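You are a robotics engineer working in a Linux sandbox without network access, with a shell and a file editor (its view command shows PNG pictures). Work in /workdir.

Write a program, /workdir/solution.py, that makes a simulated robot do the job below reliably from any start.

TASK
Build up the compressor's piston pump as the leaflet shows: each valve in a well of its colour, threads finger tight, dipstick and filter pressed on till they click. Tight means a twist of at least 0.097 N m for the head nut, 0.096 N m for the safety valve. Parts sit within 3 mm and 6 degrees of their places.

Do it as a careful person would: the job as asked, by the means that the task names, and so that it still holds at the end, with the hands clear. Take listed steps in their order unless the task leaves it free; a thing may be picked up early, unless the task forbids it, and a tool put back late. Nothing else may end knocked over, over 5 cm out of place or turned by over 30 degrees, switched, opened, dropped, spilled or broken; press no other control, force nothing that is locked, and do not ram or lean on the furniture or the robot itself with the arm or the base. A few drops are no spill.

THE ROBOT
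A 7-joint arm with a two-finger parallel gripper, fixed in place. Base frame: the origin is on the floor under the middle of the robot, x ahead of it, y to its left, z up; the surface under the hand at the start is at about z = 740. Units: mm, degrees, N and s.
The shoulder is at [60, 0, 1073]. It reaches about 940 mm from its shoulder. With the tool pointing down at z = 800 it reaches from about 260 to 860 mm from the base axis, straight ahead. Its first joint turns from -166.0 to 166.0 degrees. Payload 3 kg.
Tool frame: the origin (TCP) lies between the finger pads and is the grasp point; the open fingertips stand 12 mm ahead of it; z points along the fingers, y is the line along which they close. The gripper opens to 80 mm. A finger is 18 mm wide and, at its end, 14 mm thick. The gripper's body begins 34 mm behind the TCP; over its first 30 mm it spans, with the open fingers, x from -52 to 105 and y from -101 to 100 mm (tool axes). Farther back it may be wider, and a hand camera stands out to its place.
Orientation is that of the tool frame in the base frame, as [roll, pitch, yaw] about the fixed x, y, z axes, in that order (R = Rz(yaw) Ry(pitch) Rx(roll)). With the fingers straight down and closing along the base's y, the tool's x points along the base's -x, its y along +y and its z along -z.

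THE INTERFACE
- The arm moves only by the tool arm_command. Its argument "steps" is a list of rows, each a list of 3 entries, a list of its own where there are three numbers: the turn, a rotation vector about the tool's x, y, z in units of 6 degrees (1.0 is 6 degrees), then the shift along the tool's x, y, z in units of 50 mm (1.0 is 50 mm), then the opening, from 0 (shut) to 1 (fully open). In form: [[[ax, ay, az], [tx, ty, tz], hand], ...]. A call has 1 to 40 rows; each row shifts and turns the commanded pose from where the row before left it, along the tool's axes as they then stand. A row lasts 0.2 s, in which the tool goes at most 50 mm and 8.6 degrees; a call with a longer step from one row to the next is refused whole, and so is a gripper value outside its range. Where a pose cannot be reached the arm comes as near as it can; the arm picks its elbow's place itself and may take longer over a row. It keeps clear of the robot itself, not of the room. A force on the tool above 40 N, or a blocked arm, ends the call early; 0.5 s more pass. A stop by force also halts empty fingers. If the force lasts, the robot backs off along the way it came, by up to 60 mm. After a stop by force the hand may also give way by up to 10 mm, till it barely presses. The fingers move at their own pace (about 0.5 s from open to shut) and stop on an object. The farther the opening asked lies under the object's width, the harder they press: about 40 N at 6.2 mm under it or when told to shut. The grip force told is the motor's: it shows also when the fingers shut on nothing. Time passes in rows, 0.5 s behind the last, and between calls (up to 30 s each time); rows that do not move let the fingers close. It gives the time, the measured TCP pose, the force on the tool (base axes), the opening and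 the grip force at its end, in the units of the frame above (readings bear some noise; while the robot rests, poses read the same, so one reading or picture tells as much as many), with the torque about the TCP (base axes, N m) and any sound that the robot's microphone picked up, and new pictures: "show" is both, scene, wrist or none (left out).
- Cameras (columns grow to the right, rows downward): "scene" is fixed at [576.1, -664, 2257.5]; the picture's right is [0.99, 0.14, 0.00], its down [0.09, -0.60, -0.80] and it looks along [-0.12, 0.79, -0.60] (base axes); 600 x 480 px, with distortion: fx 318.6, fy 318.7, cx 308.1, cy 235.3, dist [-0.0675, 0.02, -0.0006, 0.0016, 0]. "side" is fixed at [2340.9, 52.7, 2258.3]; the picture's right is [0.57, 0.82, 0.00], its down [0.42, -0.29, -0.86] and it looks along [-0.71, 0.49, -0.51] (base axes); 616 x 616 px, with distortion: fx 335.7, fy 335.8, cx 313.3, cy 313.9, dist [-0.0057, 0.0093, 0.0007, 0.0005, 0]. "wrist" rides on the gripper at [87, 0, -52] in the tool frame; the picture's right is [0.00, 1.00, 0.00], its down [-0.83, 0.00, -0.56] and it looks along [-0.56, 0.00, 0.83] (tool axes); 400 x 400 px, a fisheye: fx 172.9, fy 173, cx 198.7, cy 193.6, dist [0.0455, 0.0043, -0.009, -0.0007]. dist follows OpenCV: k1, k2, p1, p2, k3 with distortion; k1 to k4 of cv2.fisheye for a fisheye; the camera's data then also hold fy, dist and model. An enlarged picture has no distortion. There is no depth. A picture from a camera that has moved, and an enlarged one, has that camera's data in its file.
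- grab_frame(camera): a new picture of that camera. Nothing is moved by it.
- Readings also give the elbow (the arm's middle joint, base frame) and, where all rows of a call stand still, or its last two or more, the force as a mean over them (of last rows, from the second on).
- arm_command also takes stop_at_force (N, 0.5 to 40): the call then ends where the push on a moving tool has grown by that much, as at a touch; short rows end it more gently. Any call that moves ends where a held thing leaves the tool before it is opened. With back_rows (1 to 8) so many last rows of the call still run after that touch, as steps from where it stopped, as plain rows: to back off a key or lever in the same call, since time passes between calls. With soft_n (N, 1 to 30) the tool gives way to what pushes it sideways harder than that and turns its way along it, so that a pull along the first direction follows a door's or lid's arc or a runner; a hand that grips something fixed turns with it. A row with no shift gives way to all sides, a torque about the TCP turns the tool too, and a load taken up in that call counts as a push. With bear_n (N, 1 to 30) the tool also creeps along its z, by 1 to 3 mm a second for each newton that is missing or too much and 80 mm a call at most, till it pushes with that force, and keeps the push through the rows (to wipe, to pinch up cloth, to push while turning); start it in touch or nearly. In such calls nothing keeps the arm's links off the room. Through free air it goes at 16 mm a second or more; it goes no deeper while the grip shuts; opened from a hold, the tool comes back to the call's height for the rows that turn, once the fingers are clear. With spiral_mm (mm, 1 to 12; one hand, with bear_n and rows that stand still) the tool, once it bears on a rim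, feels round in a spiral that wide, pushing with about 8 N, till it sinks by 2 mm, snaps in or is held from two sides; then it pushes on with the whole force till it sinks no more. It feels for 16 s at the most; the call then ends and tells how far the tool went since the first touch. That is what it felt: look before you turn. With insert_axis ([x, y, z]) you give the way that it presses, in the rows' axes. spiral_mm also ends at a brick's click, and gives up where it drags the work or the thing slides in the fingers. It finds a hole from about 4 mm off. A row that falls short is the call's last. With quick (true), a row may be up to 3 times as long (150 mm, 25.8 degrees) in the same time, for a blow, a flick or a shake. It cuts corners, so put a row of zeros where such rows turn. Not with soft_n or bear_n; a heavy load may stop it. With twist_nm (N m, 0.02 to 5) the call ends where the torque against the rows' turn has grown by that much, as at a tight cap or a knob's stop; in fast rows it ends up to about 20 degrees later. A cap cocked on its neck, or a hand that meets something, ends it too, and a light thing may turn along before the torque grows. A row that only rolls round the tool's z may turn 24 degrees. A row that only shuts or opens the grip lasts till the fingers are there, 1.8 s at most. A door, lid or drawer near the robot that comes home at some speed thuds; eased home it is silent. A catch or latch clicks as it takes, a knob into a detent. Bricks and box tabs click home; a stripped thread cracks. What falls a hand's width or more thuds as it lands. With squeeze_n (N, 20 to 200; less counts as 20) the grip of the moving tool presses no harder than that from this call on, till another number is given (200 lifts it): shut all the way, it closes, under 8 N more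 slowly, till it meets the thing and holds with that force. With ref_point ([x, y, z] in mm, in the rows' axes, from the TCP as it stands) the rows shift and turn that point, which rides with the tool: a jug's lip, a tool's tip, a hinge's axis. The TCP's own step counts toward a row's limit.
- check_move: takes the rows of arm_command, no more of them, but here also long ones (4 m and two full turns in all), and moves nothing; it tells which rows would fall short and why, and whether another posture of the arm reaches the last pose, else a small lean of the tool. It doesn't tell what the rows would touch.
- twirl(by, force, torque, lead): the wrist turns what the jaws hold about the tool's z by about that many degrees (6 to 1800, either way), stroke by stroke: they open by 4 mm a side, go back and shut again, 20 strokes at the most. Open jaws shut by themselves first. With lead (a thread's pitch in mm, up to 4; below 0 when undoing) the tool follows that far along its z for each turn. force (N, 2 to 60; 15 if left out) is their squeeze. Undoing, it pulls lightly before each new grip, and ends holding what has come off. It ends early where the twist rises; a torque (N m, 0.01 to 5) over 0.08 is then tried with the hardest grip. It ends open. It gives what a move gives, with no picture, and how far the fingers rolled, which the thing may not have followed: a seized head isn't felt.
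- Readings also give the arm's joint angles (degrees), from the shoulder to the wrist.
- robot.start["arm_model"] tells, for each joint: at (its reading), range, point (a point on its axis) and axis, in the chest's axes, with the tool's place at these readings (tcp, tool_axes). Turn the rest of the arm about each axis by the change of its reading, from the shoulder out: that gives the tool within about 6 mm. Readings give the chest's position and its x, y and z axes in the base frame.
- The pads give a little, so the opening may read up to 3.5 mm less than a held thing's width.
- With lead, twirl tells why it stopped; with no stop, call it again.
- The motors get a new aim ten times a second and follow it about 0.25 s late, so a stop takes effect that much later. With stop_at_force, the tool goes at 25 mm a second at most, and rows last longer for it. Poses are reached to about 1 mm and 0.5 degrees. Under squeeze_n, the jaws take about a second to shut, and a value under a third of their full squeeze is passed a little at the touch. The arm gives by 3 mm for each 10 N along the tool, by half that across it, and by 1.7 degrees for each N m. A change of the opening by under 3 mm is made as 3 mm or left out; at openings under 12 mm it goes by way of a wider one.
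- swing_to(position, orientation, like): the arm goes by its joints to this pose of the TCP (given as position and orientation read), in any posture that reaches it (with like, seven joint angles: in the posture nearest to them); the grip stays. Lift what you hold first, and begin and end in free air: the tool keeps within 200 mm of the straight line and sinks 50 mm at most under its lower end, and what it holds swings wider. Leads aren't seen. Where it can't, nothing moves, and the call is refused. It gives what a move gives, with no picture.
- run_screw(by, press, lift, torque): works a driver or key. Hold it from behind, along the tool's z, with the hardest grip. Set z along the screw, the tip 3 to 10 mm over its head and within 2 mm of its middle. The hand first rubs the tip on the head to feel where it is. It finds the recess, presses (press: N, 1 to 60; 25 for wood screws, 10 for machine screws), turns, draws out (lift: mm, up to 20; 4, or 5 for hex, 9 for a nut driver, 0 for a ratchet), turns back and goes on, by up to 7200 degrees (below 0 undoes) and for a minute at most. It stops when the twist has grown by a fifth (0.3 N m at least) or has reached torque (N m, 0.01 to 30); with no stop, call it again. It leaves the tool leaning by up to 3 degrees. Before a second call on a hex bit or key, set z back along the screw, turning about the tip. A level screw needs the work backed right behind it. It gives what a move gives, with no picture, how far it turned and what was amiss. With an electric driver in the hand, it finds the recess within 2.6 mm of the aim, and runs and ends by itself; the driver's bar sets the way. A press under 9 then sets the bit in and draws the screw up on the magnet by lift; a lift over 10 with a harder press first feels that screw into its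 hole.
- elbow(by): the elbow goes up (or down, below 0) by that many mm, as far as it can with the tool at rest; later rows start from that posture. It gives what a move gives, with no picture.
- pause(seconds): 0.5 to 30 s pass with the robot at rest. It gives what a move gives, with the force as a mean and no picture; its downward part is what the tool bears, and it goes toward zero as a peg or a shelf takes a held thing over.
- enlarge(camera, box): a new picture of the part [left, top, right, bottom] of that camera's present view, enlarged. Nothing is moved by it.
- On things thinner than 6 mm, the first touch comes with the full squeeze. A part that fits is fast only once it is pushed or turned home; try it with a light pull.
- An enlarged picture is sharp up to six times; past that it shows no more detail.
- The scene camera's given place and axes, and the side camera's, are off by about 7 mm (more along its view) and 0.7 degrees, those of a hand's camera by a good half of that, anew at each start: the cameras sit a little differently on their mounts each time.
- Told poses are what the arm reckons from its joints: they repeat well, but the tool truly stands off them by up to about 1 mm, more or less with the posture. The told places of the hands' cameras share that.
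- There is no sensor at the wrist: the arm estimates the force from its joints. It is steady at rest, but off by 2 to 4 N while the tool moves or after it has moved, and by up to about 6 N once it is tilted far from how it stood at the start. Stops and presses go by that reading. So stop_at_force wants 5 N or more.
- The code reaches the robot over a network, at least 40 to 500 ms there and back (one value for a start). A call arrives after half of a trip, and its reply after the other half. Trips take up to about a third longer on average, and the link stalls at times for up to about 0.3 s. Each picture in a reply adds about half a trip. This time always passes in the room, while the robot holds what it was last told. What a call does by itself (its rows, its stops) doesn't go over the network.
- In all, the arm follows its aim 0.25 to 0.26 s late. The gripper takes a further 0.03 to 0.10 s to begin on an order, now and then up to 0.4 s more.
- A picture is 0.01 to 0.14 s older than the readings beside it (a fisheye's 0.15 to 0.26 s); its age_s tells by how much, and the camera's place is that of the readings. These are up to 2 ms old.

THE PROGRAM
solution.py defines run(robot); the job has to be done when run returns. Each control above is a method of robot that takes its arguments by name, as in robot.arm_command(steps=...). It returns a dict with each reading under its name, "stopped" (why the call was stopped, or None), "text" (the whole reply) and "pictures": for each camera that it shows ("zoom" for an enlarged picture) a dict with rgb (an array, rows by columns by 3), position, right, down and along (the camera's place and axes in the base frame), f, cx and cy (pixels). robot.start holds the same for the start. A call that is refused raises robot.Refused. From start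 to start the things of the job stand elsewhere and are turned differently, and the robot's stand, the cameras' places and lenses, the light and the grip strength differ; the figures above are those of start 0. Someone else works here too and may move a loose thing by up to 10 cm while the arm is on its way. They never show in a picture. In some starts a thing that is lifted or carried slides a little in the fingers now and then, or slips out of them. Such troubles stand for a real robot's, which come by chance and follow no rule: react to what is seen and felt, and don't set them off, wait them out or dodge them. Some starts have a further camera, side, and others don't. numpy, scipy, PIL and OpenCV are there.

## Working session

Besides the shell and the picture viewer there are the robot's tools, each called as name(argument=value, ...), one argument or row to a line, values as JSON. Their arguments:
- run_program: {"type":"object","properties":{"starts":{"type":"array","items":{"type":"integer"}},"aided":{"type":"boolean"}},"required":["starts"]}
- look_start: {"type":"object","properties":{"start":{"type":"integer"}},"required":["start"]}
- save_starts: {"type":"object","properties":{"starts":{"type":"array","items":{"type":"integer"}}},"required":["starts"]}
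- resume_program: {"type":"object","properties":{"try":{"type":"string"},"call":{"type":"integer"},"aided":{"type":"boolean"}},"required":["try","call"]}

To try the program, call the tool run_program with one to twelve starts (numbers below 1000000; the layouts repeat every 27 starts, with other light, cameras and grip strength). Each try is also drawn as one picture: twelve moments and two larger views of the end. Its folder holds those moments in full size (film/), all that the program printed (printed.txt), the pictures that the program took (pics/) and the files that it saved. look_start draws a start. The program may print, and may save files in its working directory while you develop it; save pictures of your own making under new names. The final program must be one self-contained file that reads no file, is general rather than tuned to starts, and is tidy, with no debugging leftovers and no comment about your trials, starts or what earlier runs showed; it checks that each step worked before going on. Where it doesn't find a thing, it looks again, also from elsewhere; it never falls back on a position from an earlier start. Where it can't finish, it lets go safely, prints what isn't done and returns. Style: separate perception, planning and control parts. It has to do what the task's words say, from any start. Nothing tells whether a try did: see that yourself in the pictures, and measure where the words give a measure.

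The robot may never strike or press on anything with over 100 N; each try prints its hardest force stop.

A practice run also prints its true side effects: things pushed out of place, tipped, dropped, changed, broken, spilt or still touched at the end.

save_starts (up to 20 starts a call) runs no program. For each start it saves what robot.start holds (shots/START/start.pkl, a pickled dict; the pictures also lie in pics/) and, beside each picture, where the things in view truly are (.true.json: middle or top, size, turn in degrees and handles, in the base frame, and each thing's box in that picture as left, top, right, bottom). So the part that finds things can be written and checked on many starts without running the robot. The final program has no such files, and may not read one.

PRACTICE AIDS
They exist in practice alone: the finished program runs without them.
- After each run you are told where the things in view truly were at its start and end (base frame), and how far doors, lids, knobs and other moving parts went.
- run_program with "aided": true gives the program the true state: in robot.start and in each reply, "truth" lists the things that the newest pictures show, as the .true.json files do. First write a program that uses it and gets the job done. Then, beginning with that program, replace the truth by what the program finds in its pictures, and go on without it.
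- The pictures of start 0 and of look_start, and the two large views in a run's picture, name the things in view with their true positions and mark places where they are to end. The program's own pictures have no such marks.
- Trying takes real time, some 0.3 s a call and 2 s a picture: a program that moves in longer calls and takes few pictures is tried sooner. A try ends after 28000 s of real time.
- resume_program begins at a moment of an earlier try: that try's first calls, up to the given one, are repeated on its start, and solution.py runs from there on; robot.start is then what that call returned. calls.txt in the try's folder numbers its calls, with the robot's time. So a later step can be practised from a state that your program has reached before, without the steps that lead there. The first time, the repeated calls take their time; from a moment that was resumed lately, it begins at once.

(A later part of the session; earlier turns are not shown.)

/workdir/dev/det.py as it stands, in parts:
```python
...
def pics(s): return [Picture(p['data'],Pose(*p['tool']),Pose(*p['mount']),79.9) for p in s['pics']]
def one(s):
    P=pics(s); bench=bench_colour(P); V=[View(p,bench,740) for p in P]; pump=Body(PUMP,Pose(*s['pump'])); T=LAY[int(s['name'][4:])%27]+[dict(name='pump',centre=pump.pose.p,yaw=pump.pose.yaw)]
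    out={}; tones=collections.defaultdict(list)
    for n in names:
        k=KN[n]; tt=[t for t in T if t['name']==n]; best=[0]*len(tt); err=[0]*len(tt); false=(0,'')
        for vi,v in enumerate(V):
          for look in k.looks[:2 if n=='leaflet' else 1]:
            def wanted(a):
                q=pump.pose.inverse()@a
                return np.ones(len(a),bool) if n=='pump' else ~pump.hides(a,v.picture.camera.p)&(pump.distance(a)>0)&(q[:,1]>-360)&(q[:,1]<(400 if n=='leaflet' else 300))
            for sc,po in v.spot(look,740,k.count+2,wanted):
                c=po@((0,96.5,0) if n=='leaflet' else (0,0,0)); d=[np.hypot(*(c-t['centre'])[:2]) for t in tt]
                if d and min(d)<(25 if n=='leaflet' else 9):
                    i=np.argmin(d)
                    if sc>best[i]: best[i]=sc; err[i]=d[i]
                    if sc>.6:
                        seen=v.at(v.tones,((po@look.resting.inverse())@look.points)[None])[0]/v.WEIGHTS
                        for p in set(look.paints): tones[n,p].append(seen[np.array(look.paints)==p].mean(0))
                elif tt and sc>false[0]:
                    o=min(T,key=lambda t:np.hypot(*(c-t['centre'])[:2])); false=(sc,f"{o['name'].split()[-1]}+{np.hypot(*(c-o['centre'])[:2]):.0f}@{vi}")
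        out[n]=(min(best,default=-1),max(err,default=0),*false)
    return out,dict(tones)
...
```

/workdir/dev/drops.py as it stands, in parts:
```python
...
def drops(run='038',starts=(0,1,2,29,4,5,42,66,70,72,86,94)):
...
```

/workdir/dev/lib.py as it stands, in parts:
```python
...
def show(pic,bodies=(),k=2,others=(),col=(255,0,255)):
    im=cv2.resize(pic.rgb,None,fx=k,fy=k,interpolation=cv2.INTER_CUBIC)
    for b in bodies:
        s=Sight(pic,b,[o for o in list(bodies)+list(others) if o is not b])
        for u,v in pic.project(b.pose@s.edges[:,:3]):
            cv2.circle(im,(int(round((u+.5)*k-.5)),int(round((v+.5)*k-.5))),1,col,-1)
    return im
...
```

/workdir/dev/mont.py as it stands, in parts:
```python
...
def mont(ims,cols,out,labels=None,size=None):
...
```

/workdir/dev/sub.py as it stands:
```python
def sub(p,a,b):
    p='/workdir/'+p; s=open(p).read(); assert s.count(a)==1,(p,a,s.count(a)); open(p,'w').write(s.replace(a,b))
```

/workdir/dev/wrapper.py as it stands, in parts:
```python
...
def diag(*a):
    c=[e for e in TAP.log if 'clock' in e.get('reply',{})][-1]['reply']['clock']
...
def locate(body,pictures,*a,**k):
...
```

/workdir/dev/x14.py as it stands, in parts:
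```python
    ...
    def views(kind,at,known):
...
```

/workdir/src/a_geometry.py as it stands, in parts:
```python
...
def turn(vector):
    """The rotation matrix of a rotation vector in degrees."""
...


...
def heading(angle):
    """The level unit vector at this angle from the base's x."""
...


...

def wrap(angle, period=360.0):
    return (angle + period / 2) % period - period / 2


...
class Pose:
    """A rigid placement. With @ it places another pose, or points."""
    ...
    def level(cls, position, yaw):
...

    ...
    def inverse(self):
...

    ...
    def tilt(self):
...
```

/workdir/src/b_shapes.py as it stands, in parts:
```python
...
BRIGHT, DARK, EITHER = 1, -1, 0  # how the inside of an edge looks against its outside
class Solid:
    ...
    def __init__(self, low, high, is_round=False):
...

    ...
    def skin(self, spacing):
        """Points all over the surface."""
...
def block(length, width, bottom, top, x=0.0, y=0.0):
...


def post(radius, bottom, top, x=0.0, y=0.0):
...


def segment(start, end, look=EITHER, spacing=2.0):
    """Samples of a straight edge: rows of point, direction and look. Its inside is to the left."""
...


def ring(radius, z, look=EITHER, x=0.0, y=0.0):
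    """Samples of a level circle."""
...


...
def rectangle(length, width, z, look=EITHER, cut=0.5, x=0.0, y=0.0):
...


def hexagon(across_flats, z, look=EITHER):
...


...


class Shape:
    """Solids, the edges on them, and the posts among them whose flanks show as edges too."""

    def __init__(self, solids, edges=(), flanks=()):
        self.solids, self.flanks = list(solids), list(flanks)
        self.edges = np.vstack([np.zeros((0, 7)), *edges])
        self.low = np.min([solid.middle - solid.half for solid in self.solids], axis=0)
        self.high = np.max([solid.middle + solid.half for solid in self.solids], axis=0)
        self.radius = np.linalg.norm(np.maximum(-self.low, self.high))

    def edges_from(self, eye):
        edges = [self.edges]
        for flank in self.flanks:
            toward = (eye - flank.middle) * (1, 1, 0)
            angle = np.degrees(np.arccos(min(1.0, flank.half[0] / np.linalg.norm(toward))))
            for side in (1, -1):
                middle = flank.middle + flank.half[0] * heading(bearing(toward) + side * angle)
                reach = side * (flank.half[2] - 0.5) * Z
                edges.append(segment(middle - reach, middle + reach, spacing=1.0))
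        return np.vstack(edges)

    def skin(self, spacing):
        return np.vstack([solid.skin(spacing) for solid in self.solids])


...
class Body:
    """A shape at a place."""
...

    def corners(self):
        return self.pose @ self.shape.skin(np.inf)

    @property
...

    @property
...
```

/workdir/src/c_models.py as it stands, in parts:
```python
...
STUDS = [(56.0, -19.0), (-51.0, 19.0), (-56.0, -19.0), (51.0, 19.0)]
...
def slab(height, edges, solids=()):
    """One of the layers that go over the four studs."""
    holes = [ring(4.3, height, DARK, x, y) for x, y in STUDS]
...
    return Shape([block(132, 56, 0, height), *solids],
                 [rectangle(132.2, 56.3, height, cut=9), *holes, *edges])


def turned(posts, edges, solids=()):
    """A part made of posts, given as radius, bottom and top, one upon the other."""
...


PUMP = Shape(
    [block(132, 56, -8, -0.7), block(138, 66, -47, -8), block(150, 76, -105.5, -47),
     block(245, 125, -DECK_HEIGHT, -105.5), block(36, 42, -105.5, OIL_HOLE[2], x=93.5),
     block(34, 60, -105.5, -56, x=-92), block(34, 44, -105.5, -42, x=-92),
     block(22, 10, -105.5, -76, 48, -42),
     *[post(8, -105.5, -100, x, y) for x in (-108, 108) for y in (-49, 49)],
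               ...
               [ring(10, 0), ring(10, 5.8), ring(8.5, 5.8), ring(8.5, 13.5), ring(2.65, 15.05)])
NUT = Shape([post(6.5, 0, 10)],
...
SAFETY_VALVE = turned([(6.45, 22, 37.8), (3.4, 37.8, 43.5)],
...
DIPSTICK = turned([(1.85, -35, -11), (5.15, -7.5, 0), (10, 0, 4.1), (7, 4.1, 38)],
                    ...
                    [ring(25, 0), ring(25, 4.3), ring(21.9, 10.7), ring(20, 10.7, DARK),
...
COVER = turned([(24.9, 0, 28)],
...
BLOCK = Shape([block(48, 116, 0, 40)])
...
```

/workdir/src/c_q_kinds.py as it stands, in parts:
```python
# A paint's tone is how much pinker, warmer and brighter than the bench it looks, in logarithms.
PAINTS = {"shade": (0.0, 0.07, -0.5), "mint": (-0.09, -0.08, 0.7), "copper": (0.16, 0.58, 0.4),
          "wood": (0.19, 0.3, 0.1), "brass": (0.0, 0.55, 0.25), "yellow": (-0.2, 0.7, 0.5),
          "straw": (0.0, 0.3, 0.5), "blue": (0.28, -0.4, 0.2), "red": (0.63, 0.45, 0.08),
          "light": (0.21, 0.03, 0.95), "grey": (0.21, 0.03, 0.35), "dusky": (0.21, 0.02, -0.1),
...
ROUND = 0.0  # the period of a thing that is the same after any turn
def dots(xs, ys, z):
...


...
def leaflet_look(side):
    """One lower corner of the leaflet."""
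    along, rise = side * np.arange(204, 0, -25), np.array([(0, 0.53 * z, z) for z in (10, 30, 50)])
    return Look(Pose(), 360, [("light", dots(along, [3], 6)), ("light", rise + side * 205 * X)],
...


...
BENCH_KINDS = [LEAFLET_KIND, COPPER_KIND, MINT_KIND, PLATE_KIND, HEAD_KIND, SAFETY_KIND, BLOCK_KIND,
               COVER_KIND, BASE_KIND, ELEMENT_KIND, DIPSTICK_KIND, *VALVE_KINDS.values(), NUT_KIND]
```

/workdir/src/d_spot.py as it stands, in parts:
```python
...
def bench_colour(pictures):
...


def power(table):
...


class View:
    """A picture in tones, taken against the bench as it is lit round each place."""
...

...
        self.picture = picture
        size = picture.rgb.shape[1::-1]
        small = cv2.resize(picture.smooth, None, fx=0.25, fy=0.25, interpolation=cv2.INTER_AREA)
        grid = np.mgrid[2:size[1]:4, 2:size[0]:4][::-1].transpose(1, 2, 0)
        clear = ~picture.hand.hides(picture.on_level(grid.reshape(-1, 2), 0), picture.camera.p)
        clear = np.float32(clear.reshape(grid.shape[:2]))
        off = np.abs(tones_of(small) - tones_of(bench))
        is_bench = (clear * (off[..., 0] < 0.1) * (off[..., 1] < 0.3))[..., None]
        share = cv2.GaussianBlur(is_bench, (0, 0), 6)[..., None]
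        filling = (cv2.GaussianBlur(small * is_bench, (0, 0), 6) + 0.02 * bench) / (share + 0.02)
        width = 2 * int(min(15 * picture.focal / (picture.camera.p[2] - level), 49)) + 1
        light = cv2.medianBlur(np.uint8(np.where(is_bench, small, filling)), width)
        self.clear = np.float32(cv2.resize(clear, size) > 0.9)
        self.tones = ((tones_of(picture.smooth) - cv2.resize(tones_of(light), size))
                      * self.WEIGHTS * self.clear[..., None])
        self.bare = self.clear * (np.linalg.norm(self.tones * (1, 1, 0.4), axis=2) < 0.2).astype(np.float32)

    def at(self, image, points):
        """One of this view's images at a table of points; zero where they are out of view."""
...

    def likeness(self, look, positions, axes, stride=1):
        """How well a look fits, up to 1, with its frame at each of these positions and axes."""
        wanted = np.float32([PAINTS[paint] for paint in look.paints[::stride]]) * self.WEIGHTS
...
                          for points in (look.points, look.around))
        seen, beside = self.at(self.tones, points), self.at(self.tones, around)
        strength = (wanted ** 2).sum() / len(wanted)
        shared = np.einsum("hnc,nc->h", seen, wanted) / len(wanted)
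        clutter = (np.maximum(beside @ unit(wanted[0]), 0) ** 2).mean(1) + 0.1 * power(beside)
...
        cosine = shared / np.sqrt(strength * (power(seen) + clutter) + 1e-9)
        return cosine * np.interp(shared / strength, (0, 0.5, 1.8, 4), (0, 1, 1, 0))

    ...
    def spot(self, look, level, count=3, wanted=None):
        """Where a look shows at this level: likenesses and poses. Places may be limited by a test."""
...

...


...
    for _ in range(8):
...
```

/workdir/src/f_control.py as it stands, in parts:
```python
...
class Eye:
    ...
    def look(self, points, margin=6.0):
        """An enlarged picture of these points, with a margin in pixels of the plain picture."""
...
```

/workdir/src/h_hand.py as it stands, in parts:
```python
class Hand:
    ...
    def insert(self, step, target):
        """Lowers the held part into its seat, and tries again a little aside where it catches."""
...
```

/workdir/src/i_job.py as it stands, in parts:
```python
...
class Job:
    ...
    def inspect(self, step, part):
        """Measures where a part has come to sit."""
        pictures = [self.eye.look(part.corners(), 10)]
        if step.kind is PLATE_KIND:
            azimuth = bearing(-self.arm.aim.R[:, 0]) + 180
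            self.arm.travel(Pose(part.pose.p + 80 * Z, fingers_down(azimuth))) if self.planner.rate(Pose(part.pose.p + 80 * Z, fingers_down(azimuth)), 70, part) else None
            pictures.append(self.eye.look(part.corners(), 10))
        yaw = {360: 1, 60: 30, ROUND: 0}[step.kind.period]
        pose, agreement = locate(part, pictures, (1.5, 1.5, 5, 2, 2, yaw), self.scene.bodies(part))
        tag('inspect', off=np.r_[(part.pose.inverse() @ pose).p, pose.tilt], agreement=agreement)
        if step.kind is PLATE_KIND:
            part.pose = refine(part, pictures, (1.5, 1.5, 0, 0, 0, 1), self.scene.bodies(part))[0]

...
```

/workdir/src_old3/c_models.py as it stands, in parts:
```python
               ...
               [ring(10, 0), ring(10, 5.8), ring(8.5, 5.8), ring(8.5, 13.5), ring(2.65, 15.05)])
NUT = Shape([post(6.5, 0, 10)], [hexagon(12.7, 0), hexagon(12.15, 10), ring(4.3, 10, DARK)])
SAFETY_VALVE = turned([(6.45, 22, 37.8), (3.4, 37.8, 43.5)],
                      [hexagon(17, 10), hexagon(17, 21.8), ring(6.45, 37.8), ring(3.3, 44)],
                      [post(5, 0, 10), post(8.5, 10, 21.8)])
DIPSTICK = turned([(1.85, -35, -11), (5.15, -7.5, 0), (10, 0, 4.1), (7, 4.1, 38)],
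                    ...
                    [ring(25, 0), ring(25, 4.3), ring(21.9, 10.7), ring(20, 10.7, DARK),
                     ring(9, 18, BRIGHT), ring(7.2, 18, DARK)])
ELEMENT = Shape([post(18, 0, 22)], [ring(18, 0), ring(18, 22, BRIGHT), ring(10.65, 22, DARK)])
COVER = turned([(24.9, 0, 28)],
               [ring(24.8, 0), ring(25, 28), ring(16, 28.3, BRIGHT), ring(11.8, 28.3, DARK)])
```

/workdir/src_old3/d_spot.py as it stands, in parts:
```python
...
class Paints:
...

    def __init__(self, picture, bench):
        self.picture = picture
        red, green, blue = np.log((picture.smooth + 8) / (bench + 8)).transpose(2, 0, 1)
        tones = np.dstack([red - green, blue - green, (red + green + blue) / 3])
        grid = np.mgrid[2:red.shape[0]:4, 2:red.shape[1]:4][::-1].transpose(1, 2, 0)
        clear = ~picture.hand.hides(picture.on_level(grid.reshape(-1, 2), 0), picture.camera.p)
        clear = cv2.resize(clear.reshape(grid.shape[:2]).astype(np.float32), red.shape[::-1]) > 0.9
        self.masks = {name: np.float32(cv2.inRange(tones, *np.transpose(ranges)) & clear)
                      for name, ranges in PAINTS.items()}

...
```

```bash
cd /workdir/dev; python - <<'E'
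from sub import sub
# shapes
sub('src/b_shapes.py','''class Shape:
    """Solids, the edges''','''def ridges(across_flats, bottom, top):
    """Samples of the six upright edges of a hexagon."""
    corners = [heading(angle) * across_flats / np.sqrt(3) for angle in range(0, 360, 60)]
    return np.vstack([segment(c + bottom * Z, c + top * Z, spacing=1.5) for c in corners])


class Shape:
    """Solids, the edges''')
sub('src/b_shapes.py','''    def corners(self):
        return self.pose @ self.shape.skin(np.inf)''','''    def corners(self):
        return self.pose @ self.shape.skin(np.inf)

    @property
    def middle(self):
        return self.pose @ ((self.shape.low + self.shape.high) / 2)

    @property
    def bottom(self):
        """The height of the lowest point."""
        up = self.pose.R[2]
        return self.pose.p[2] + min(
            up @ solid.middle - abs(up[2]) * solid.half[2]
            - np.linalg.norm(up[:2] * solid.half[:2], 2 if solid.is_round else 1)
            for solid in self.shape.solids)''')
sub('src/c_models.py','''NUT = Shape([post(6.5, 0, 10)], [hexagon(12.7, 0), hexagon(12.15, 10), ring(4.3, 10, DARK)])''',
'''NUT = Shape([post(6.5, 0, 10)],
            [hexagon(12.7, 0), hexagon(12.15, 10), ridges(12.7, 1, 9), ring(4.3, 10, DARK), ring(4.3, 0)])''')
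sub('src/c_models.py','''[hexagon(17, 10), hexagon(17, 21.8), ring(6.45, 37.8), ring(3.3, 44)],
                      [post(5, 0, 10), post(8.5, 10, 21.8)])''','''[hexagon(17, 10), hexagon(17, 21.8), ridges(17, 11, 21), ring(6.45, 37.8),
                       ring(3.3, 44)], [post(5, 0, 10), post(8.5, 10, 21.8)])''')
sub('src/c_models.py','''ring(9, 18, BRIGHT), ring(7.2, 18, DARK)])''','''ring(9, 18, BRIGHT), ring(7.2, 18, DARK), ring(7.2, 0)])''')
sub('src/c_models.py','''ELEMENT = Shape([post(18, 0, 22)], [ring(18, 0), ring(18, 22, BRIGHT), ring(10.65, 22, DARK)])''',
'''ELEMENT = turned([(18, 0, 22)], [ring(18, 0), ring(18, 22, BRIGHT), ring(10.65, 22, DARK), ring(10.65, 0)])''')
sub('src/c_models.py','''               [ring(24.8, 0), ring(25, 28), ring(16, 28.3, BRIGHT), ring(11.8, 28.3, DARK)])''',
'''               [ring(24.8, 0), ring(23, 0), ring(25, 28), ring(16, 28.3, BRIGHT), ring(11.8, 28.3, DARK)])''')
sub('src/c_models.py','''    return Shape([block(132, 56, 0, height), *solids],
                 [rectangle(132.2, 56.3, height, cut=9), *holes, *edges])''','''    if height > 5:
        edges = [*edges, rectangle(132.2, 56.3, 0, cut=9), *[ring(4.3, 0, EITHER, x, y) for x, y in STUDS]]
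    return Shape([block(132, 56, 0, height), *solids],
                 [rectangle(132.2, 56.3, height, cut=9), *holes, *edges])''')
# kinds
sub('src/c_q_kinds.py','"mint": (-0.05, -0.09, 0.7)','"mint": (-0.09, -0.08, 0.7)')
sub('src/c_q_kinds.py','"blue": (0.25, -0.4, 0.15), "red": (0.6, 0.45, 0.0)','"blue": (0.28, -0.4, 0.2), "red": (0.63, 0.45, 0.08)')
sub('src/c_q_kinds.py','''np.vstack([dots(along, [-7], 0), rise + side * 219 * X]))''','''np.vstack([dots(along, [-9], 0), *[rise + side * x * X for x in (222, 232, 242)]]))''')
# view
sub('src/d_spot.py','''    def __init__(self, picture, bench):
        self.picture = picture''','''    def __init__(self, picture, bench, level):
        self.picture = picture''')
sub('src/d_spot.py','(picture.camera.p[2] - 740)','(picture.camera.p[2] - level)')
sub('src/d_spot.py','''        seen, beside = (self.at(self.tones, positions[:, None] + points[::stride] @ axes.transpose(0, 2, 1))
                        for points in (look.points, look.around))
''','''        points, around = (positions[:, None] + points[::stride] @ axes.transpose(0, 2, 1)
                          for points in (look.points, look.around))
        seen, beside = self.at(self.tones, points), self.at(self.tones, around)
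''')
sub('src/d_spot.py','''+ 0.1 * power(beside)
''','''+ 0.1 * power(beside)
        clutter += strength * (1 - self.at(self.clear, around).mean(1))
''')
open('/workdir/src/d_spot.py','a').write('''

def likeness_in(views, look, pose):
    """How well a thing with this pose has this look in these views."""
    frame = pose @ look.resting.inverse()
    return np.mean([view.likeness(look, frame.p[None], frame.R[None])[0] for view in views])


def settle(views, look, pose):
    """The pose near this one, lifted and tilted as need be, in which a look fits all views best."""
    rng, frame = np.random.default_rng(0), pose @ look.resting.inverse()
    spread = np.array([5, 5, 8, 12, 12, 12])
    mean, scatter = np.zeros(6), np.diag(spread ** 2)
    for _ in range(8):
        steps = rng.multivariate_normal(mean, scatter, 300)
        scores = sum(view.likeness(look, frame.p + steps[:, :3], turn(steps[:, 3:]) @ frame.R)
                     for view in views) - 0.01 * ((steps / spread) ** 2).sum(1)
        best = steps[np.argsort(scores)[-30:]]
        mean, scatter = best.mean(0), 1.5 * np.cov(best.T)
    return Pose(frame.p + mean[:3], turn(mean[3:]) @ frame.R) @ look.resting
''')
sub('dev/det.py','View(p,bench)','View(p,bench,740)')
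E
OMP_NUM_THREADS=1 python det.py leaflet; cat x14.py; python - <<'E'
from drops import *
D=drops()
import collections
for k,g in collections.Counter((d['kind'],round(d['t']['tilt']/5)*5,round(d['t']['centre'][2]-740)) for d in D).items(): print(k,g,end='; ')
print(len(D), D[0]['t'], D[0]['scene'][:1])
E
```

```text
leaflet        true med 0.99 low 0.00(037.42) 0.95(037.3) 0.99(032.0) 0.99(037.108) err 12 | false med 0.96 0.99(032.1 leaflet+217@2) 0.99(037.116 leaflet+188@5) 0.99(037.108 leaflet+186@2)
        light [0.18 0.07 0.96] [0.01 0.03 0.11]
34.44539213180542

def run(robot):
    J=setup(robot); sc,arm,eye,pl,hand,rng=J.scene,J.arm,J.eye,J.planner,J.hand,J.rng
    steps={s.kind:s for s in J.steps}
    def views(kind,at,known):
        "wide picture, then close ones at the true place"
        p=J.scout.overlook(at)
        T=[t for t in TAP.last_truth if t['name']==NK[kind] and all(np.linalg.norm((o.pose.p-t['centre'])[:2])>6 for o in known)]
        t=min(T,key=lambda t:np.linalg.norm(np.subtract(t['centre'],at)[:2]),default=None)
        tag('wide',kind=kind.name,t=t,scene=[(o.kind.name,o.pose.p,o.pose.R) for o in sc.loose],pump=(sc.pump.pose.p,sc.pump.pose.R))
        if t is None or t['centre'][2]<700: return None
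        c=np.array(t['centre']); box=c+dots((-1,1),(-1,1),0)*max(t['size'])*.7
        eye.look(box,14); tag('zoom',kind=kind.name,t=t); n=0
        for az in bearing(c-SHOULDER)+np.array([0,120,-70,60,160]):
            for h in (70,130,190):
                R=fingers_down(az); tool=Pose(c+h*Z+(h*.68-52)*heading(az),R)
                if pl.rate(tool,80,least=8): arm.travel(tool); eye.look(box,12); tag('close',kind=kind.name,t=t); n+=1; break
            if n==2: break
        return t
    parts=[p for p in sc.loose if p.kind in steps and p.kind not in(DIPSTICK_KIND,)]
    first=[COVER_KIND,BASE_KIND,ELEMENT_KIND,SAFETY_KIND]
    parts.sort(key=lambda p:rng.random()+(p.kind not in first)+2*(p.kind in(HEAD_KIND,PLATE_KIND,COPPER_KIND,MINT_KIND)))
    nuts=0
    for part in parts:
        step=steps[part.kind]; nuts+=part.kind is NUT_KIND
        if part.kind is NUT_KIND and nuts>2: continue
        try:
            plan=None
            for g in sorted(step.fitting,key=lambda g:g.cost)[:40]:
                r,src=pl.taking(part,g)
                if r: plan=Plan(g,src,src); break
            if not plan: continue
            flat=part.kind.period==360; places=pl.bare_places(part)
            if not places: continue
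            place=max(places[:200],key=lambda q:sc.room(Body(part.shape,q).corners(),70,part)+40*rng.random()-abs(radius_of(q.p)-580)/10)
            near=rng.random()<(.6 if flat else .25)
            if near: place=sc.pump.pose@Pose.level((rng.uniform(-120,120),rng.choice([-1,1])*rng.uniform(40,70)*(1.3 if flat else 1),-112),rng.uniform(-30,30))
            hand.take(part,plan,step.squeeze); h=rng.uniform(170,200) if near else rng.uniform(60,170)
            lean=0 if flat or near else rng.choice([0,60,90,90]) if part.kind in first[:3] else rng.choice([0,0,30,60])
            azs=[place.yaw,place.yaw+180] if flat else range(0,360,45)
            r,tool=best_of((pl.rate(tool,80,part,10),tool) for a in azs for tool in[Pose((*place.p[:2],740+h+30),fingers_down(a)@turn(lean*Y))])
            if tool is None: diag('no tool',part.kind.name,lean); hand.set_down(part.pose); continue
            arm.travel(tool); arm.sounds=''; arm.set_opening(min(80,hand.grasp.width+12)); hand.part=None; known=[o for o in sc.of_kind(part.kind) if o is not part]; sc.loose.remove(part)
            t=views(part.kind,tool.p,known)
            diag('DROP',part.kind.name,'near' if near else 'free','h %.0f'%h,'lean',lean,t and ('off %.0f'%np.linalg.norm((t['centre']-tool.p)[:2]),'z',t['centre'][2],'tilt',t['tilt'],(sc.pump.pose.inverse()@t['centre'])[:2].round()),arm.sounds[:30])
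            if t:
                c=t['centre']; sh=Shape([block(*t['size'][:2],0,2*(c[2]-740))]) if max(t['size'])>100 else Shape([post(max(t['size'])/2+2,0,2*(c[2]-740)+2)])
                sc.loose.append(Thing(sh,Pose.level((*c[:2],740),t['yaw']),Kind('x',sh,[]))); known=None
                if part.kind.count>1: sc.loose[-1].kind=part.kind
        except (Trouble,robot.Refused) as e:
            diag('trouble',part.kind.name,e)
            try: arm.set_opening(80); hand.part=None; arm.rise()
            except Trouble: return
('filter cover', 180, 14) 3; ('safety valve', 130, 17) 1; ('filter element', 90, 18) 8; ('head nut', 0, 11) 1; ('blue valve', 100, 10) 8; ('head nut', 0, 5) 11; ('red valve', 0, 7) 4; ('blue valve', 0, 7) 6; ('cylinder head', 130, 21) 1; ('valve plate', 0, 5) 2; ('filter base', 180, 9) 3; ('cylinder head', 0, 27) 3; ('copper gasket', 0, 2) 1; ('red valve', 100, 10) 4; ('blue valve', 180, 7) 1; ('head gasket', 0, 1) 2; ('valve plate', 5, 8) 2; ('copper gasket', 180, 1) 1; ('valve plate', 180, 7) 1; ('head gasket', 175, 8) 1; ('safety valve', 90, 8) 7; ('head nut', 180, 5) 4; ('filter cover', 0, 14) 1; ('filter base', 0, 9) 1; ('head nut', 90, 6) 2; ('safety valve', 95, 8) 1; ('head gasket', 5, 4) 1; ('copper gasket', 0, 1) 2; ('valve plate', 125, 26) 1; ('copper gasket', 20, 10) 1; ('cylinder head', 130, 22) 1; ('head gasket', 170, 10) 1; ('copper gasket', 5, 15) 1; ('head gasket', 180, 1) 1; ('red valve', 0, 13) 1; ('filter element', 15, 16) 1; ('copper gasket', 5, 4) 1; ('red valve', 180, 7) 2; ('cylinder head', 5, 34) 1; 95 {'name': 'filter cover', 'centre': [268.0, 321.0, 754.0], 'size': [50.0, 50.0, 28.0], 'yaw': -53.0, 'tilt': 180, 'foot_top_z': [740.0, 768.0]} [('copper gasket', array([ 88., 481., 754.]), array([[ 0.69,  0.72,  0.  ],
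       [-0.72,  0.69, -0.  ],
       [-0.  ,  0.  ,  1.  ]]))]
```

```bash
cd /workdir/dev; python - <<'E'
from sub import sub
sub('dev/det.py','''                c=po@((0,96.5,0)''','''                if n=='leaflet' and abs(wrap(po.yaw-pump.pose.yaw))>15: continue
                c=po@((0,96.5,0)''')
E
OMP_NUM_THREADS=1 python det.py leaflet; cat > /tmp/a.py <<'E'
import sys; sys.path.insert(0,'/workdir/dev')
from det import *
S=pickle.load(open('/workdir/dev/det.pkl','rb'))
s=[s for s in S if s['name']=='037.42'][0]; s2=[s for s in S if s['name']=='032.1'][0]
mont([p.rgb for p in pics(s)[:8]]+[p.rgb for p in pics(s2)[:4]],4,'/workdir/view/a.png',size=300)
E
python /tmp/a.py
```

```text
leaflet        true med 0.99 low 0.00(037.42) 0.95(037.3) 0.99(032.0) 0.99(037.108) err 12 | false med 0.94 0.97(026.14 pump+94@5) 0.97(026.13 pump+96@1) 0.97(032.13 plate+87@3)
        light [0.18 0.07 0.92] [0.01 0.04 0.13]
47.7310357093811
```

View /workdir/view/a.png

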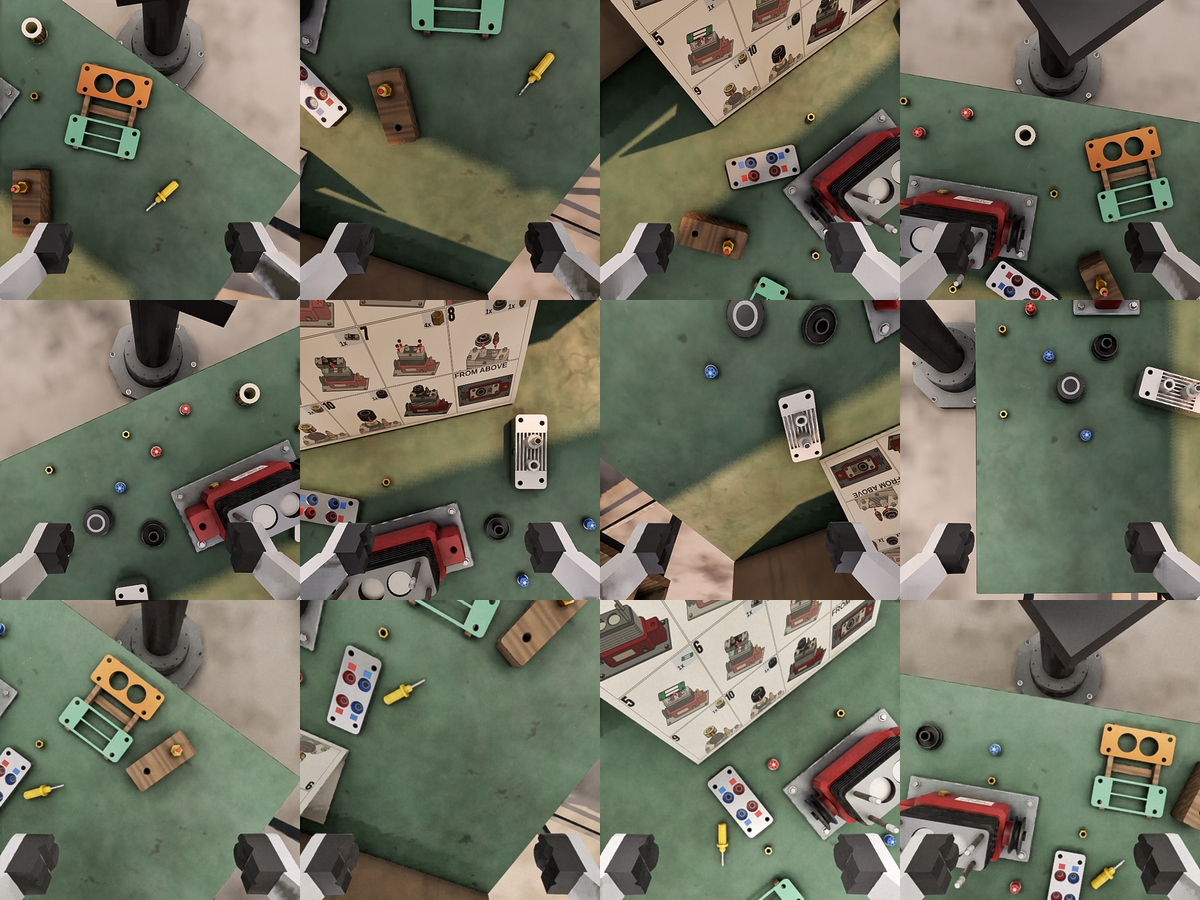

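```bash
cd /workdir/dev; python - <<'E'
from sub import sub
sub('src/c_q_kinds.py','''[("light", dots(along, [3], 6)), ("light", rise + side * 205 * X)]''','''[("grey", dots(along, [3], 6)), ("grey", rise + side * 205 * X)]''')
sub('dev/det.py','''abs(wrap(po.yaw-pump.pose.yaw))>15:''','''(abs(wrap(po.yaw-pump.pose.yaw))>15 or (pump.pose.inverse()@po.p)[1]<100):''')
E
cat > ../src/d_z_scene.py <<'E'


@dataclass(eq=False)
class Thing(Body):
    kind: Kind

    def measure(self, pictures, reach, yaw, others, tilt=0.0):
        """Fits the thing's edges, on the level unless it may tilt. Returns pose and agreement."""
        if self.kind.period == ROUND and abs(self.pose.R[2, 2]) > 0.99:
            yaw = 0
        return locate(self, pictures, (reach, reach, tilt / 3, tilt, tilt, yaw), others, Pose(self.middle))


def make_out(kind, looks, views, level, near, others):
    """How well a thing of this kind fits these views near a point, and the thing as it fits best.

    In one view it is taken to rest at the level; in several it may also lean, or lie higher.
    """
    pictures, is_free, rated = [view.picture for view in views], len(views) > 1, []
    for look in looks:
        reach = look.size / 2 + 20
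        for _, seen in views[0].spot(look, level, 1, lambda points: apart(points, near) < reach):
            frame = seen @ look.resting.inverse()
            for yaw in (0, 180) if look.period == 360 else (0,):
                guess = frame @ Pose.level((0, 0, 0), yaw) @ look.resting
                thing = Thing(kind.shape, settle(views, look, guess) if is_free else guess, kind)
                spin = 30 if look.period == 60 else max(5, 250 / look.size)
                thing.pose, agreement = thing.measure(pictures, 3, spin, others, tilt=6 * is_free)
                rated.append((agreement * likeness_in(views, look, thing.pose), thing))
    return max(rated, key=lambda pair: pair[0], default=(0.0, None))
E
python - <<'E'
import sys; sys.path.insert(0,'/workdir/dev')
from sub import sub
sub('src/a_geometry.py','''def wrap(angle''','''def apart(points, point):
    """Distances on the level."""
    return np.linalg.norm((points - point)[..., :2], axis=-1)


def wrap(angle''')
E
cat > det2.py <<'E'
from drops import *
import time
from multiprocessing import Pool
KK={k.name:k for k in BENCH_KINDS}
D=drops()
def one(i):
    d=D[i]; k=KK[d['kind']]; t=d['t']; c=np.array(t['centre']); t0=time.process_time()
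    bench=bench_colour([e['wide'] for e in D if e['start']==d['start']])
    others=[Body(PUMP,d['pump'])]+[Body(KK[n].shape,Pose(p,R)) for n,p,R in d['scene'] if n in KK and n!=d['kind'] and KK[n].shape.radius>10]
    W=View(d['wide'],bench,740); S=sorted(((s,po,l) for l in k.looks for s,po in W.spot(l,740,3)),key=lambda a:-a[0])
    dist=lambda po:apart(Body(k.shape,po).middle,c)
    near=[a for a in S if dist(a[1])<25]
    def desc(s,th): return f'{s:.2f} d{np.linalg.norm(th.middle-c):4.1f} t{th.pose.tilt:3.0f}' if th else 'none'
    z=make_out(k,k.looks,[View(d['zoom'],bench,740)],740,c,others)
    cl=make_out(k,k.looks,[View(p,bench,740) for p in d['close']],740,c,others) if len(d['close'])>1 else (0,None)
    bad=cl[1] is None or np.linalg.norm(cl[1].middle-c)>2.5 or min(abs(cl[1].pose.tilt-t['tilt']),abs(180-cl[1].pose.tilt-t['tilt']) if k.name in('head nut','copper gasket','head gasket','filter element') else 99)>7
    return bad,f"{i} {d['start']} {k.name:14} t{t['tilt']:3} z{c[2]-740:3.0f} | wide {near[0][0] if near else 0:.2f} | zoom {desc(*z)} | close {desc(*cl)} ({len(d['close'])}) {time.process_time()-t0:.0f}s",k.name,(near[0][0] if near else 0,z[0],cl[0]),cl[1] and (cl[1].pose.p,cl[1].pose.R)
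if __name__=='__main__':
    cv2.setNumThreads(1); I=[i for i,d in enumerate(D) if len(sys.argv)<2 or any(a in d['kind'] for a in sys.argv[1:])]
    R=Pool(2).map(one,I); pickle.dump(dict(zip(I,R)),open('det2.pkl','wb'))
    for r in sorted(R,key=lambda r:r[2]):
        if r[0] or r[3][2]<.45 or r[3][0]<.6: print('BAD' if r[0] else '   ',r[1])
    for k in KK:
        a=np.array([r[3] for r in R if r[2]==k and not r[0]])
        if len(a): print(k,len(a),'min',a.min(0),'med',np.median(a,0))
E
OMP_NUM_THREADS=1 python det.py leaflet; time OMP_NUM_THREADS=1 python det2.py
```

```text
leaflet        true med 0.94 low 0.90(026.14) 0.90(032.0) 0.91(032.26) 0.92(032.14) err 14 | false med 0.79 0.86(037.3 nut+165@2) 0.85(037.42 leaflet+180@2) 0.83(037.70 leaflet+95@2)
        grey [0.18 0.07 0.71] [0.01 0.04 0.12]
51.19121193885803
BAD 21 2 blue valve     t180 z  7 | wide 0.97 | zoom 0.41 d 2.1 t180 | close 0.51 d 4.8 t178 (2) 3s
BAD 90 94 blue valve     t101 z 10 | wide 0.87 | zoom 0.75 d 4.6 t101 | close none (0) 1s
BAD 9 0 cylinder head  t129 z 21 | wide 0.85 | zoom 0.37 d12.4 t  0 | close 0.34 d10.7 t 13 (2) 2s
BAD 62 66 cylinder head  t132 z 22 | wide 0.70 | zoom 0.25 d13.0 t  0 | close 0.27 d12.6 t 20 (2) 2s
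BAD 3 0 head nut       t  0 z 11 | wide 0.83 | zoom 0.65 d 6.1 t  0 | close none (2) 0s
    30 4 head nut       t180 z  5 | wide 0.84 | zoom 0.69 d 0.8 t  0 | close 0.42 d 0.4 t  4 (2) 2s
    56 66 head nut       t180 z  5 | wide 0.00 | zoom 0.49 d 0.8 t  0 | close 0.46 d 0.4 t  4 (2) 2s
    66 70 head nut       t180 z  5 | wide 0.00 | zoom 0.39 d 1.5 t  0 | close 0.55 d 0.6 t  3 (2) 1s
    1 0 safety valve   t132 z 17 | wide 0.89 | zoom 0.43 d 9.0 t 90 | close 0.39 d 1.7 t131 (2) 2s
BAD 60 66 valve plate    t125 z 26 | wide 0.58 | zoom 0.00 d85.0 t  0 | close 0.28 d102.0 t 16 (2) 1s
copper gasket 7 min [0.84 0.5  0.73] med [0.92 0.9  0.91]
head gasket 6 min [0.7  0.63 0.71] med [0.8  0.77 0.76]
valve plate 5 min [0.76 0.66 0.6 ] med [0.91 0.84 0.75]
cylinder head 4 min [0.78 0.   0.71] med [0.93 0.9  0.85]
safety valve 9 min [0.87 0.43 0.39] med [0.91 0.64 0.63]
filter cover 4 min [0.94 0.72 0.57] med [0.96 0.73 0.58]
filter base 4 min [0.86 0.57 0.54] med [0.88 0.64 0.6 ]
filter element 9 min [0.84 0.57 0.63] med [0.91 0.73 0.68]
blue valve 13 min [0.88 0.52 0.54] med [0.94 0.8  0.62]
red valve 11 min [0.93 0.65 0.49] med [0.97 0.7  0.66]
head nut 17 min [0.   0.39 0.42] med [0.89 0.71 0.71]
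real	1m58.183s
user	3m27.542s
sys	0m3.481s
```

```bash
cd /workdir/dev; cat > /tmp/a.py <<'E'
import sys; sys.path.insert(0,'/workdir/dev')
from drops import *
KK={k.name:k for k in BENCH_KINDS}
D=drops(); R=pickle.load(open('det2.pkl','rb')); ims=[];L=[]
for i in map(int,sys.argv[1:]):
    d=D[i]
    for p in d['close']:
        ims.append(show(p,[Body(KK[d['kind']].shape,Pose(*R[i][4]))] if R[i][4] else [],k=1)); L.append(str(i))
mont(ims,4,'/workdir/view/a.png',L,size=350)
E
python /tmp/a.py 3 21 30 56
```

```text
(no output)
```

View /workdir/view/a.png

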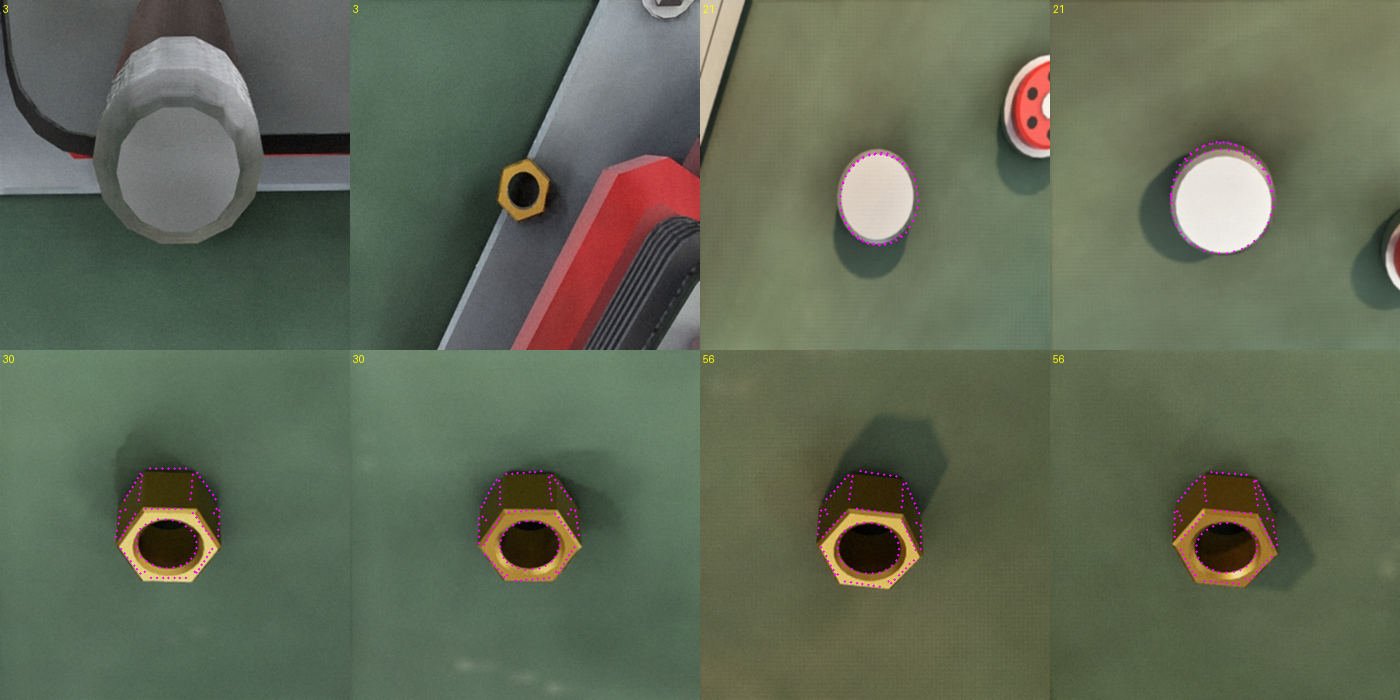

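```bash
cd /workdir/runs; for d in 032_start{0,21,23,24,25}; do grep -E "^\[[0-9]+ [0-9]+s\] [A-Z ]+ direct|inspect|press" $d/diag.txt | sed -E 's/^\[[0-9]+ [0-9]+s\] +//; s/ direct.*//; s/inspect off=//; s/agreement=//' | tr '\n' ' ' | sed 's/  */ /g'; echo; echo; done; sed -n 1,88p ../dev/x13.py | head -100
```

```text
COPPER GASKET [0.25 0.43 0.23 0.28] 0.93 DIPSTICK press clicked=1.0 [-1.31 -0.61 -0.55 0.69] 0.74 VALVE PLATE [ 0.54 -0.13 0.43 0.16] 0.68 BLUE VALVE [ 0.73 0.15 -1.16 0.73] 0.96 BLUE VALVE [ 0.29 -0.25 -0.29 0.33] 0.97 RED VALVE [ 0.6 -0.02 -0.58 0.47] 0.99 RED VALVE [ 0.49 0.01 -0.6 0.19] 0.99 HEAD GASKET [ 0.14 0.28 -0.15 0.41] 0.93 CYLINDER HEAD [ 0.22 -0.29 0.06 0.18] 0.85 

COPPER GASKET [-0.41 -0.42 1.34 0.67] 0.88 DIPSTICK press clicked=1.0 [-0.97 0.37 -0.9 1.33] 0.74 VALVE PLATE [-0.63 0.05 0.33 0.52] 0.7 BLUE VALVE [-0.55 -0.36 -0.64 0.36] 0.99 BLUE VALVE [-0.63 0.03 0.27 0.36] 0.96 RED VALVE [0.18 0.34 0.14 0.18] 0.95 RED VALVE [0.5 0.09 0.06 0.19] 0.98 HEAD GASKET [-0.35 -0.02 0.14 0.14] 0.9 CYLINDER HEAD [0.02 0.24 0.11 0.24] 0.78 

COPPER GASKET [ 0.8 0.22 -0.04 0.33] 0.98 DIPSTICK press clicked=1.0 [-1.14 -0.06 0.09 0.61] 0.7 VALVE PLATE VALVE PLATE [-0.44 0.7 0.21 0.14] 0.75 BLUE VALVE [ 0.31 -0.13 -0.09 0.33] 0.94 BLUE VALVE [ 0.36 -0.01 -0.51 0.65] 0.94 RED VALVE [ 0.75 0.04 -0.36 0.45] 0.97 RED VALVE [0.23 0.42 0.24 0.02] 0.96 HEAD GASKET [-0.55 -0.26 -0.46 0.43] 0.83 CYLINDER HEAD [-0.26 0.14 -0.23 0.05] 0.85 

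COPPER GASKET [ 0.12 -0.02 0.1 0.19] 0.95 DIPSTICK press clicked=1.0 [-0.3 -0.86 0.61 0.52] 0.66 VALVE PLATE [0.4 0.25 0.27 0.04] 0.59 BLUE VALVE [ 0.99 0.01 -0.38 0.13] 0.96 BLUE VALVE [ 0.25 0.06 -0.45 0.46] 0.97 RED VALVE [ 0.25 0.01 -1.09 0.73] 0.94 RED VALVE [-0.11 -0.2 -0.5 0.35] 0.96 HEAD GASKET [-0.07 -0.1 -0.33 0.28] 0.92 CYLINDER HEAD [ 0.06 0.07 -0.11 0.07] 0.79 

COPPER GASKET [0.02 0.47 0.07 0.25] 0.91 DIPSTICK press clicked=1.0 [-0.21 0.09 0.23 0.41] 0.74 VALVE PLATE [ 0.14 0.53 -0.32 0.17] 0.74 BLUE VALVE [ 0.07 -0.11 -0.29 0.28] 0.97 BLUE VALVE BLUE VALVE [ 0.23 -0.03 -0.19 0.57] 0.97 RED VALVE [ 0.39 0.58 -0.27 0.24] 0.99 RED VALVE 


def run(robot):
    J=setup(robot); sc,arm,eye,pl,hand,rng=J.scene,J.arm,J.eye,J.planner,J.hand,J.rng
    for x,y in Scout.ROUND_THE_PUMP:
        if J.scout.overlook(sc.pump.pose@(x,y,0)) is not None: tag('survey')
    steps={s.kind:s for s in J.steps}
    def views(kind,at,known):
        "wide picture, then close ones at the true place"
        p=J.scout.overlook(at)
        T=[t for t in TAP.last_truth if t['name']==NK[kind] and all(np.linalg.norm((o.pose.p-t['centre'])[:2])>6 for o in known)]
        t=min(T,key=lambda t:np.linalg.norm(np.subtract(t['centre'],at)[:2]),default=None)
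        tag('wide',kind=kind.name,t=t)
        if t is None or t['centre'][2]<700: return None
        c=np.array(t['centre']); box=c+dots((-1,1),(-1,1),0)*max(t['size'])*.7
        eye.look(box,14); tag('zoom',kind=kind.name,t=t); n=0
        for az in bearing(c-SHOULDER)+np.array([0,100,-70,50,160]):
            for h in (70,130,190):
                R=fingers_down(az); tool=Pose(c+h*Z+(h*.68-52)*heading(az),R)
                if pl.rate(tool,80,least=8): arm.travel(tool); eye.look(box,12); tag('close',kind=kind.name,t=t); n+=1; break
            if n==2: break
        return t
    def pinch(part,t):
        pose=Pose.level((*t['centre'][:2],740),t['yaw'])
        for lean,press in ((0,0),(0,6),(20,3),(35,3)):
            g=grasps(0,56,(lean,),azimuths=(0,180),floors=(0,))
            r,tool=best_of((pl.rate(g_.at(pose,sc.level+3),67,part),g_.at(pose,sc.level+3)) for g_ in g)
            if tool is None: continue
            arm.opening_aim=67; arm.travel(tool.shifted(20*Z)); arm.move(tool,step=4)
            arm.follow([tool.shifted(-8*Z)],step=.5,stop_at_force=5,rest=1); z0=arm.pose.p[2]
            arm.follow([arm.aim.shifted(-press*.3*Z)],rest=2); f=arm.force.copy()
            arm.set_opening(0,20); w=arm.opening; eye.look(pose@dots((-70,70),(-35,35),0)); tag('pinch')
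            try: arm.move(arm.aim.shifted(15*Z),step=3)
            except Trouble as e: diag(e)
            eye.look(pose@dots((-70,70),(-35,35),0)); t=truth_of(part.kind,pose.p) or t
            diag('pinch',lean,press,'touch at',round(z0-(tool.p[2]-3),1),'F',f,'w',w,arm.opening,tshort(t))
            if arm.opening>50: arm.follow([arm.aim.shifted(-13*Z)],step=3,rest=1)
            arm.set_opening(67); arm.move(arm.aim.shifted(30*Z)); eye.look(pose@dots((-70,70),(-35,35),0)); t=truth_of(part.kind,pose.p) or t
            pose=Pose.level((*t['centre'][:2],740),t['yaw'])
        return t
    def drag(part,t,top):
        for opening,force in ((70,6),(70,14)):
            pose=Pose.level((*t['centre'][:2],740),t['yaw'])
            r,tool=best_of((pl.rate(tool,opening,part),tool) for a in(90,-90) for tool in[Pose(pose.p+(top+14)*Z,fingers_down(pose.yaw+a))])
            if tool is None: return t
            r,d=best_of((sc.room(Body(part.shape,pose.shifted(d)).corners(),50,part)*(pl.rate(tool.shifted(d),opening,part) or 0),d) for a in range(0,360,30) for d in[40*heading(a)])
            arm.opening_aim=opening; arm.travel(tool.shifted(20*Z)); arm.move(tool,step=4)
            arm.follow([tool.shifted(-8*Z)],step=.5,stop_at_force=5,rest=1)
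            st=arm.follow([Pose(arm.aim.p+d,turn(15*Z)@arm.aim.R)],step=4,rest=2,bear_n=force); arm.aim=arm.pose; f=arm.force.copy()
            arm.move(arm.aim.shifted(30*Z)); eye.look(pose@dots((-70,70),(-35,35),0)); t2=truth_of(part.kind,pose.p) or t
            diag('drag',part.kind.name,force,'wanted',d[:2].round(),15,'got',np.subtract(t2['centre'],t['centre']),t2['yaw']-t['yaw'],'F',f,st); t=t2
        return t
    parts=[p for p in sc.loose if p.kind in steps]; order=[COPPER_KIND,PLATE_KIND]
    parts.sort(key=lambda p:order.index(p.kind) if p.kind in order else 2+rng.random())
    nuts=0
    for part in parts:
        step=steps[part.kind]; nuts+=part.kind is NUT_KIND
        if part.kind is NUT_KIND and nuts>3: continue
        try:
            plan=None
            for g in sorted(step.fitting,key=lambda g:g.cost)[:40]:
                r,src=pl.taking(part,g)
                if r: plan=Plan(g,src,src); break
            if not plan: continue
            flat=part.kind in order; places=pl.bare_places(part)
            if not places: continue
            place=max(places[:200],key=lambda q:sc.room(Body(part.shape,q).corners(),70,part)+(0 if flat else 40*rng.random())-abs(radius_of(q.p)-580)/10)
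            if not flat and rng.random()<.3: place=sc.pump.pose@Pose((rng.uniform(-120,120),rng.choice([-1,1])*rng.uniform(55,75),-112))
            hand.take(part,plan,step.squeeze); h=8 if flat else rng.uniform(60,140)+70*(np.linalg.norm((place.p-sc.pump.pose.p)[:2])<180)
            if flat:
                r,tool=best_of((pl.rate(tool,67,part),tool) for q in alike(place,180) for tool in[q.shifted(h*Z)@hand.held.inverse()])
            else:
                lean=rng.choice([0,25,50,75,90]) if part.kind not in(MINT_KIND,HEAD_KIND) else rng.choice([0,15,30])
                r,tool=best_of((pl.rate(tool,80,part,15),tool) for a in range(0,360,45) for tool in[Pose((*place.p[:2],740+h+30),fingers_down(a)@turn(lean*Y))])
            if tool is None: hand.set_down(part.pose); continue
            arm.travel(tool); arm.sounds=''; arm.set_opening(75); hand.part=None; known=[o for o in sc.of_kind(part.kind) if o is not part]; sc.loose.remove(part)
            t=views(part.kind,tool.p,known)
            diag('DROP',part.kind.name,'h %.0f'%h,'lean',0 if flat else lean,t and ('off %.0f'%np.linalg.norm((t['centre']-tool.p)[:2]),'z',t['centre'][2],'tilt',t['tilt']),arm.sounds[:30])
            if t and flat and t['tilt']<2:
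                if part.kind is COPPER_KIND: t=pinch(part,t)
                t=drag(part,t,1.5 if part.kind is COPPER_KIND else 10)
            if t:
                c=t['centre']; sh=Shape([block(*t['size'][:2],0,2*(c[2]-740))]) if max(t['size'])>100 else Shape([post(max(t['size'])/2+2,0,2*(c[2]-740)+2)])
                sc.loose.append(Thing(sh,Pose.level((*c[:2],740),t['yaw']),Kind('x',sh,[]))); known=None
                if part.kind.count>1: sc.loose[-1].kind=part.kind
        except (Trouble,robot.Refused) as e:
            diag('trouble',part.kind.name,e)
            try: arm.set_opening(80); hand.part=None; arm.rise()
            except Trouble: return
```

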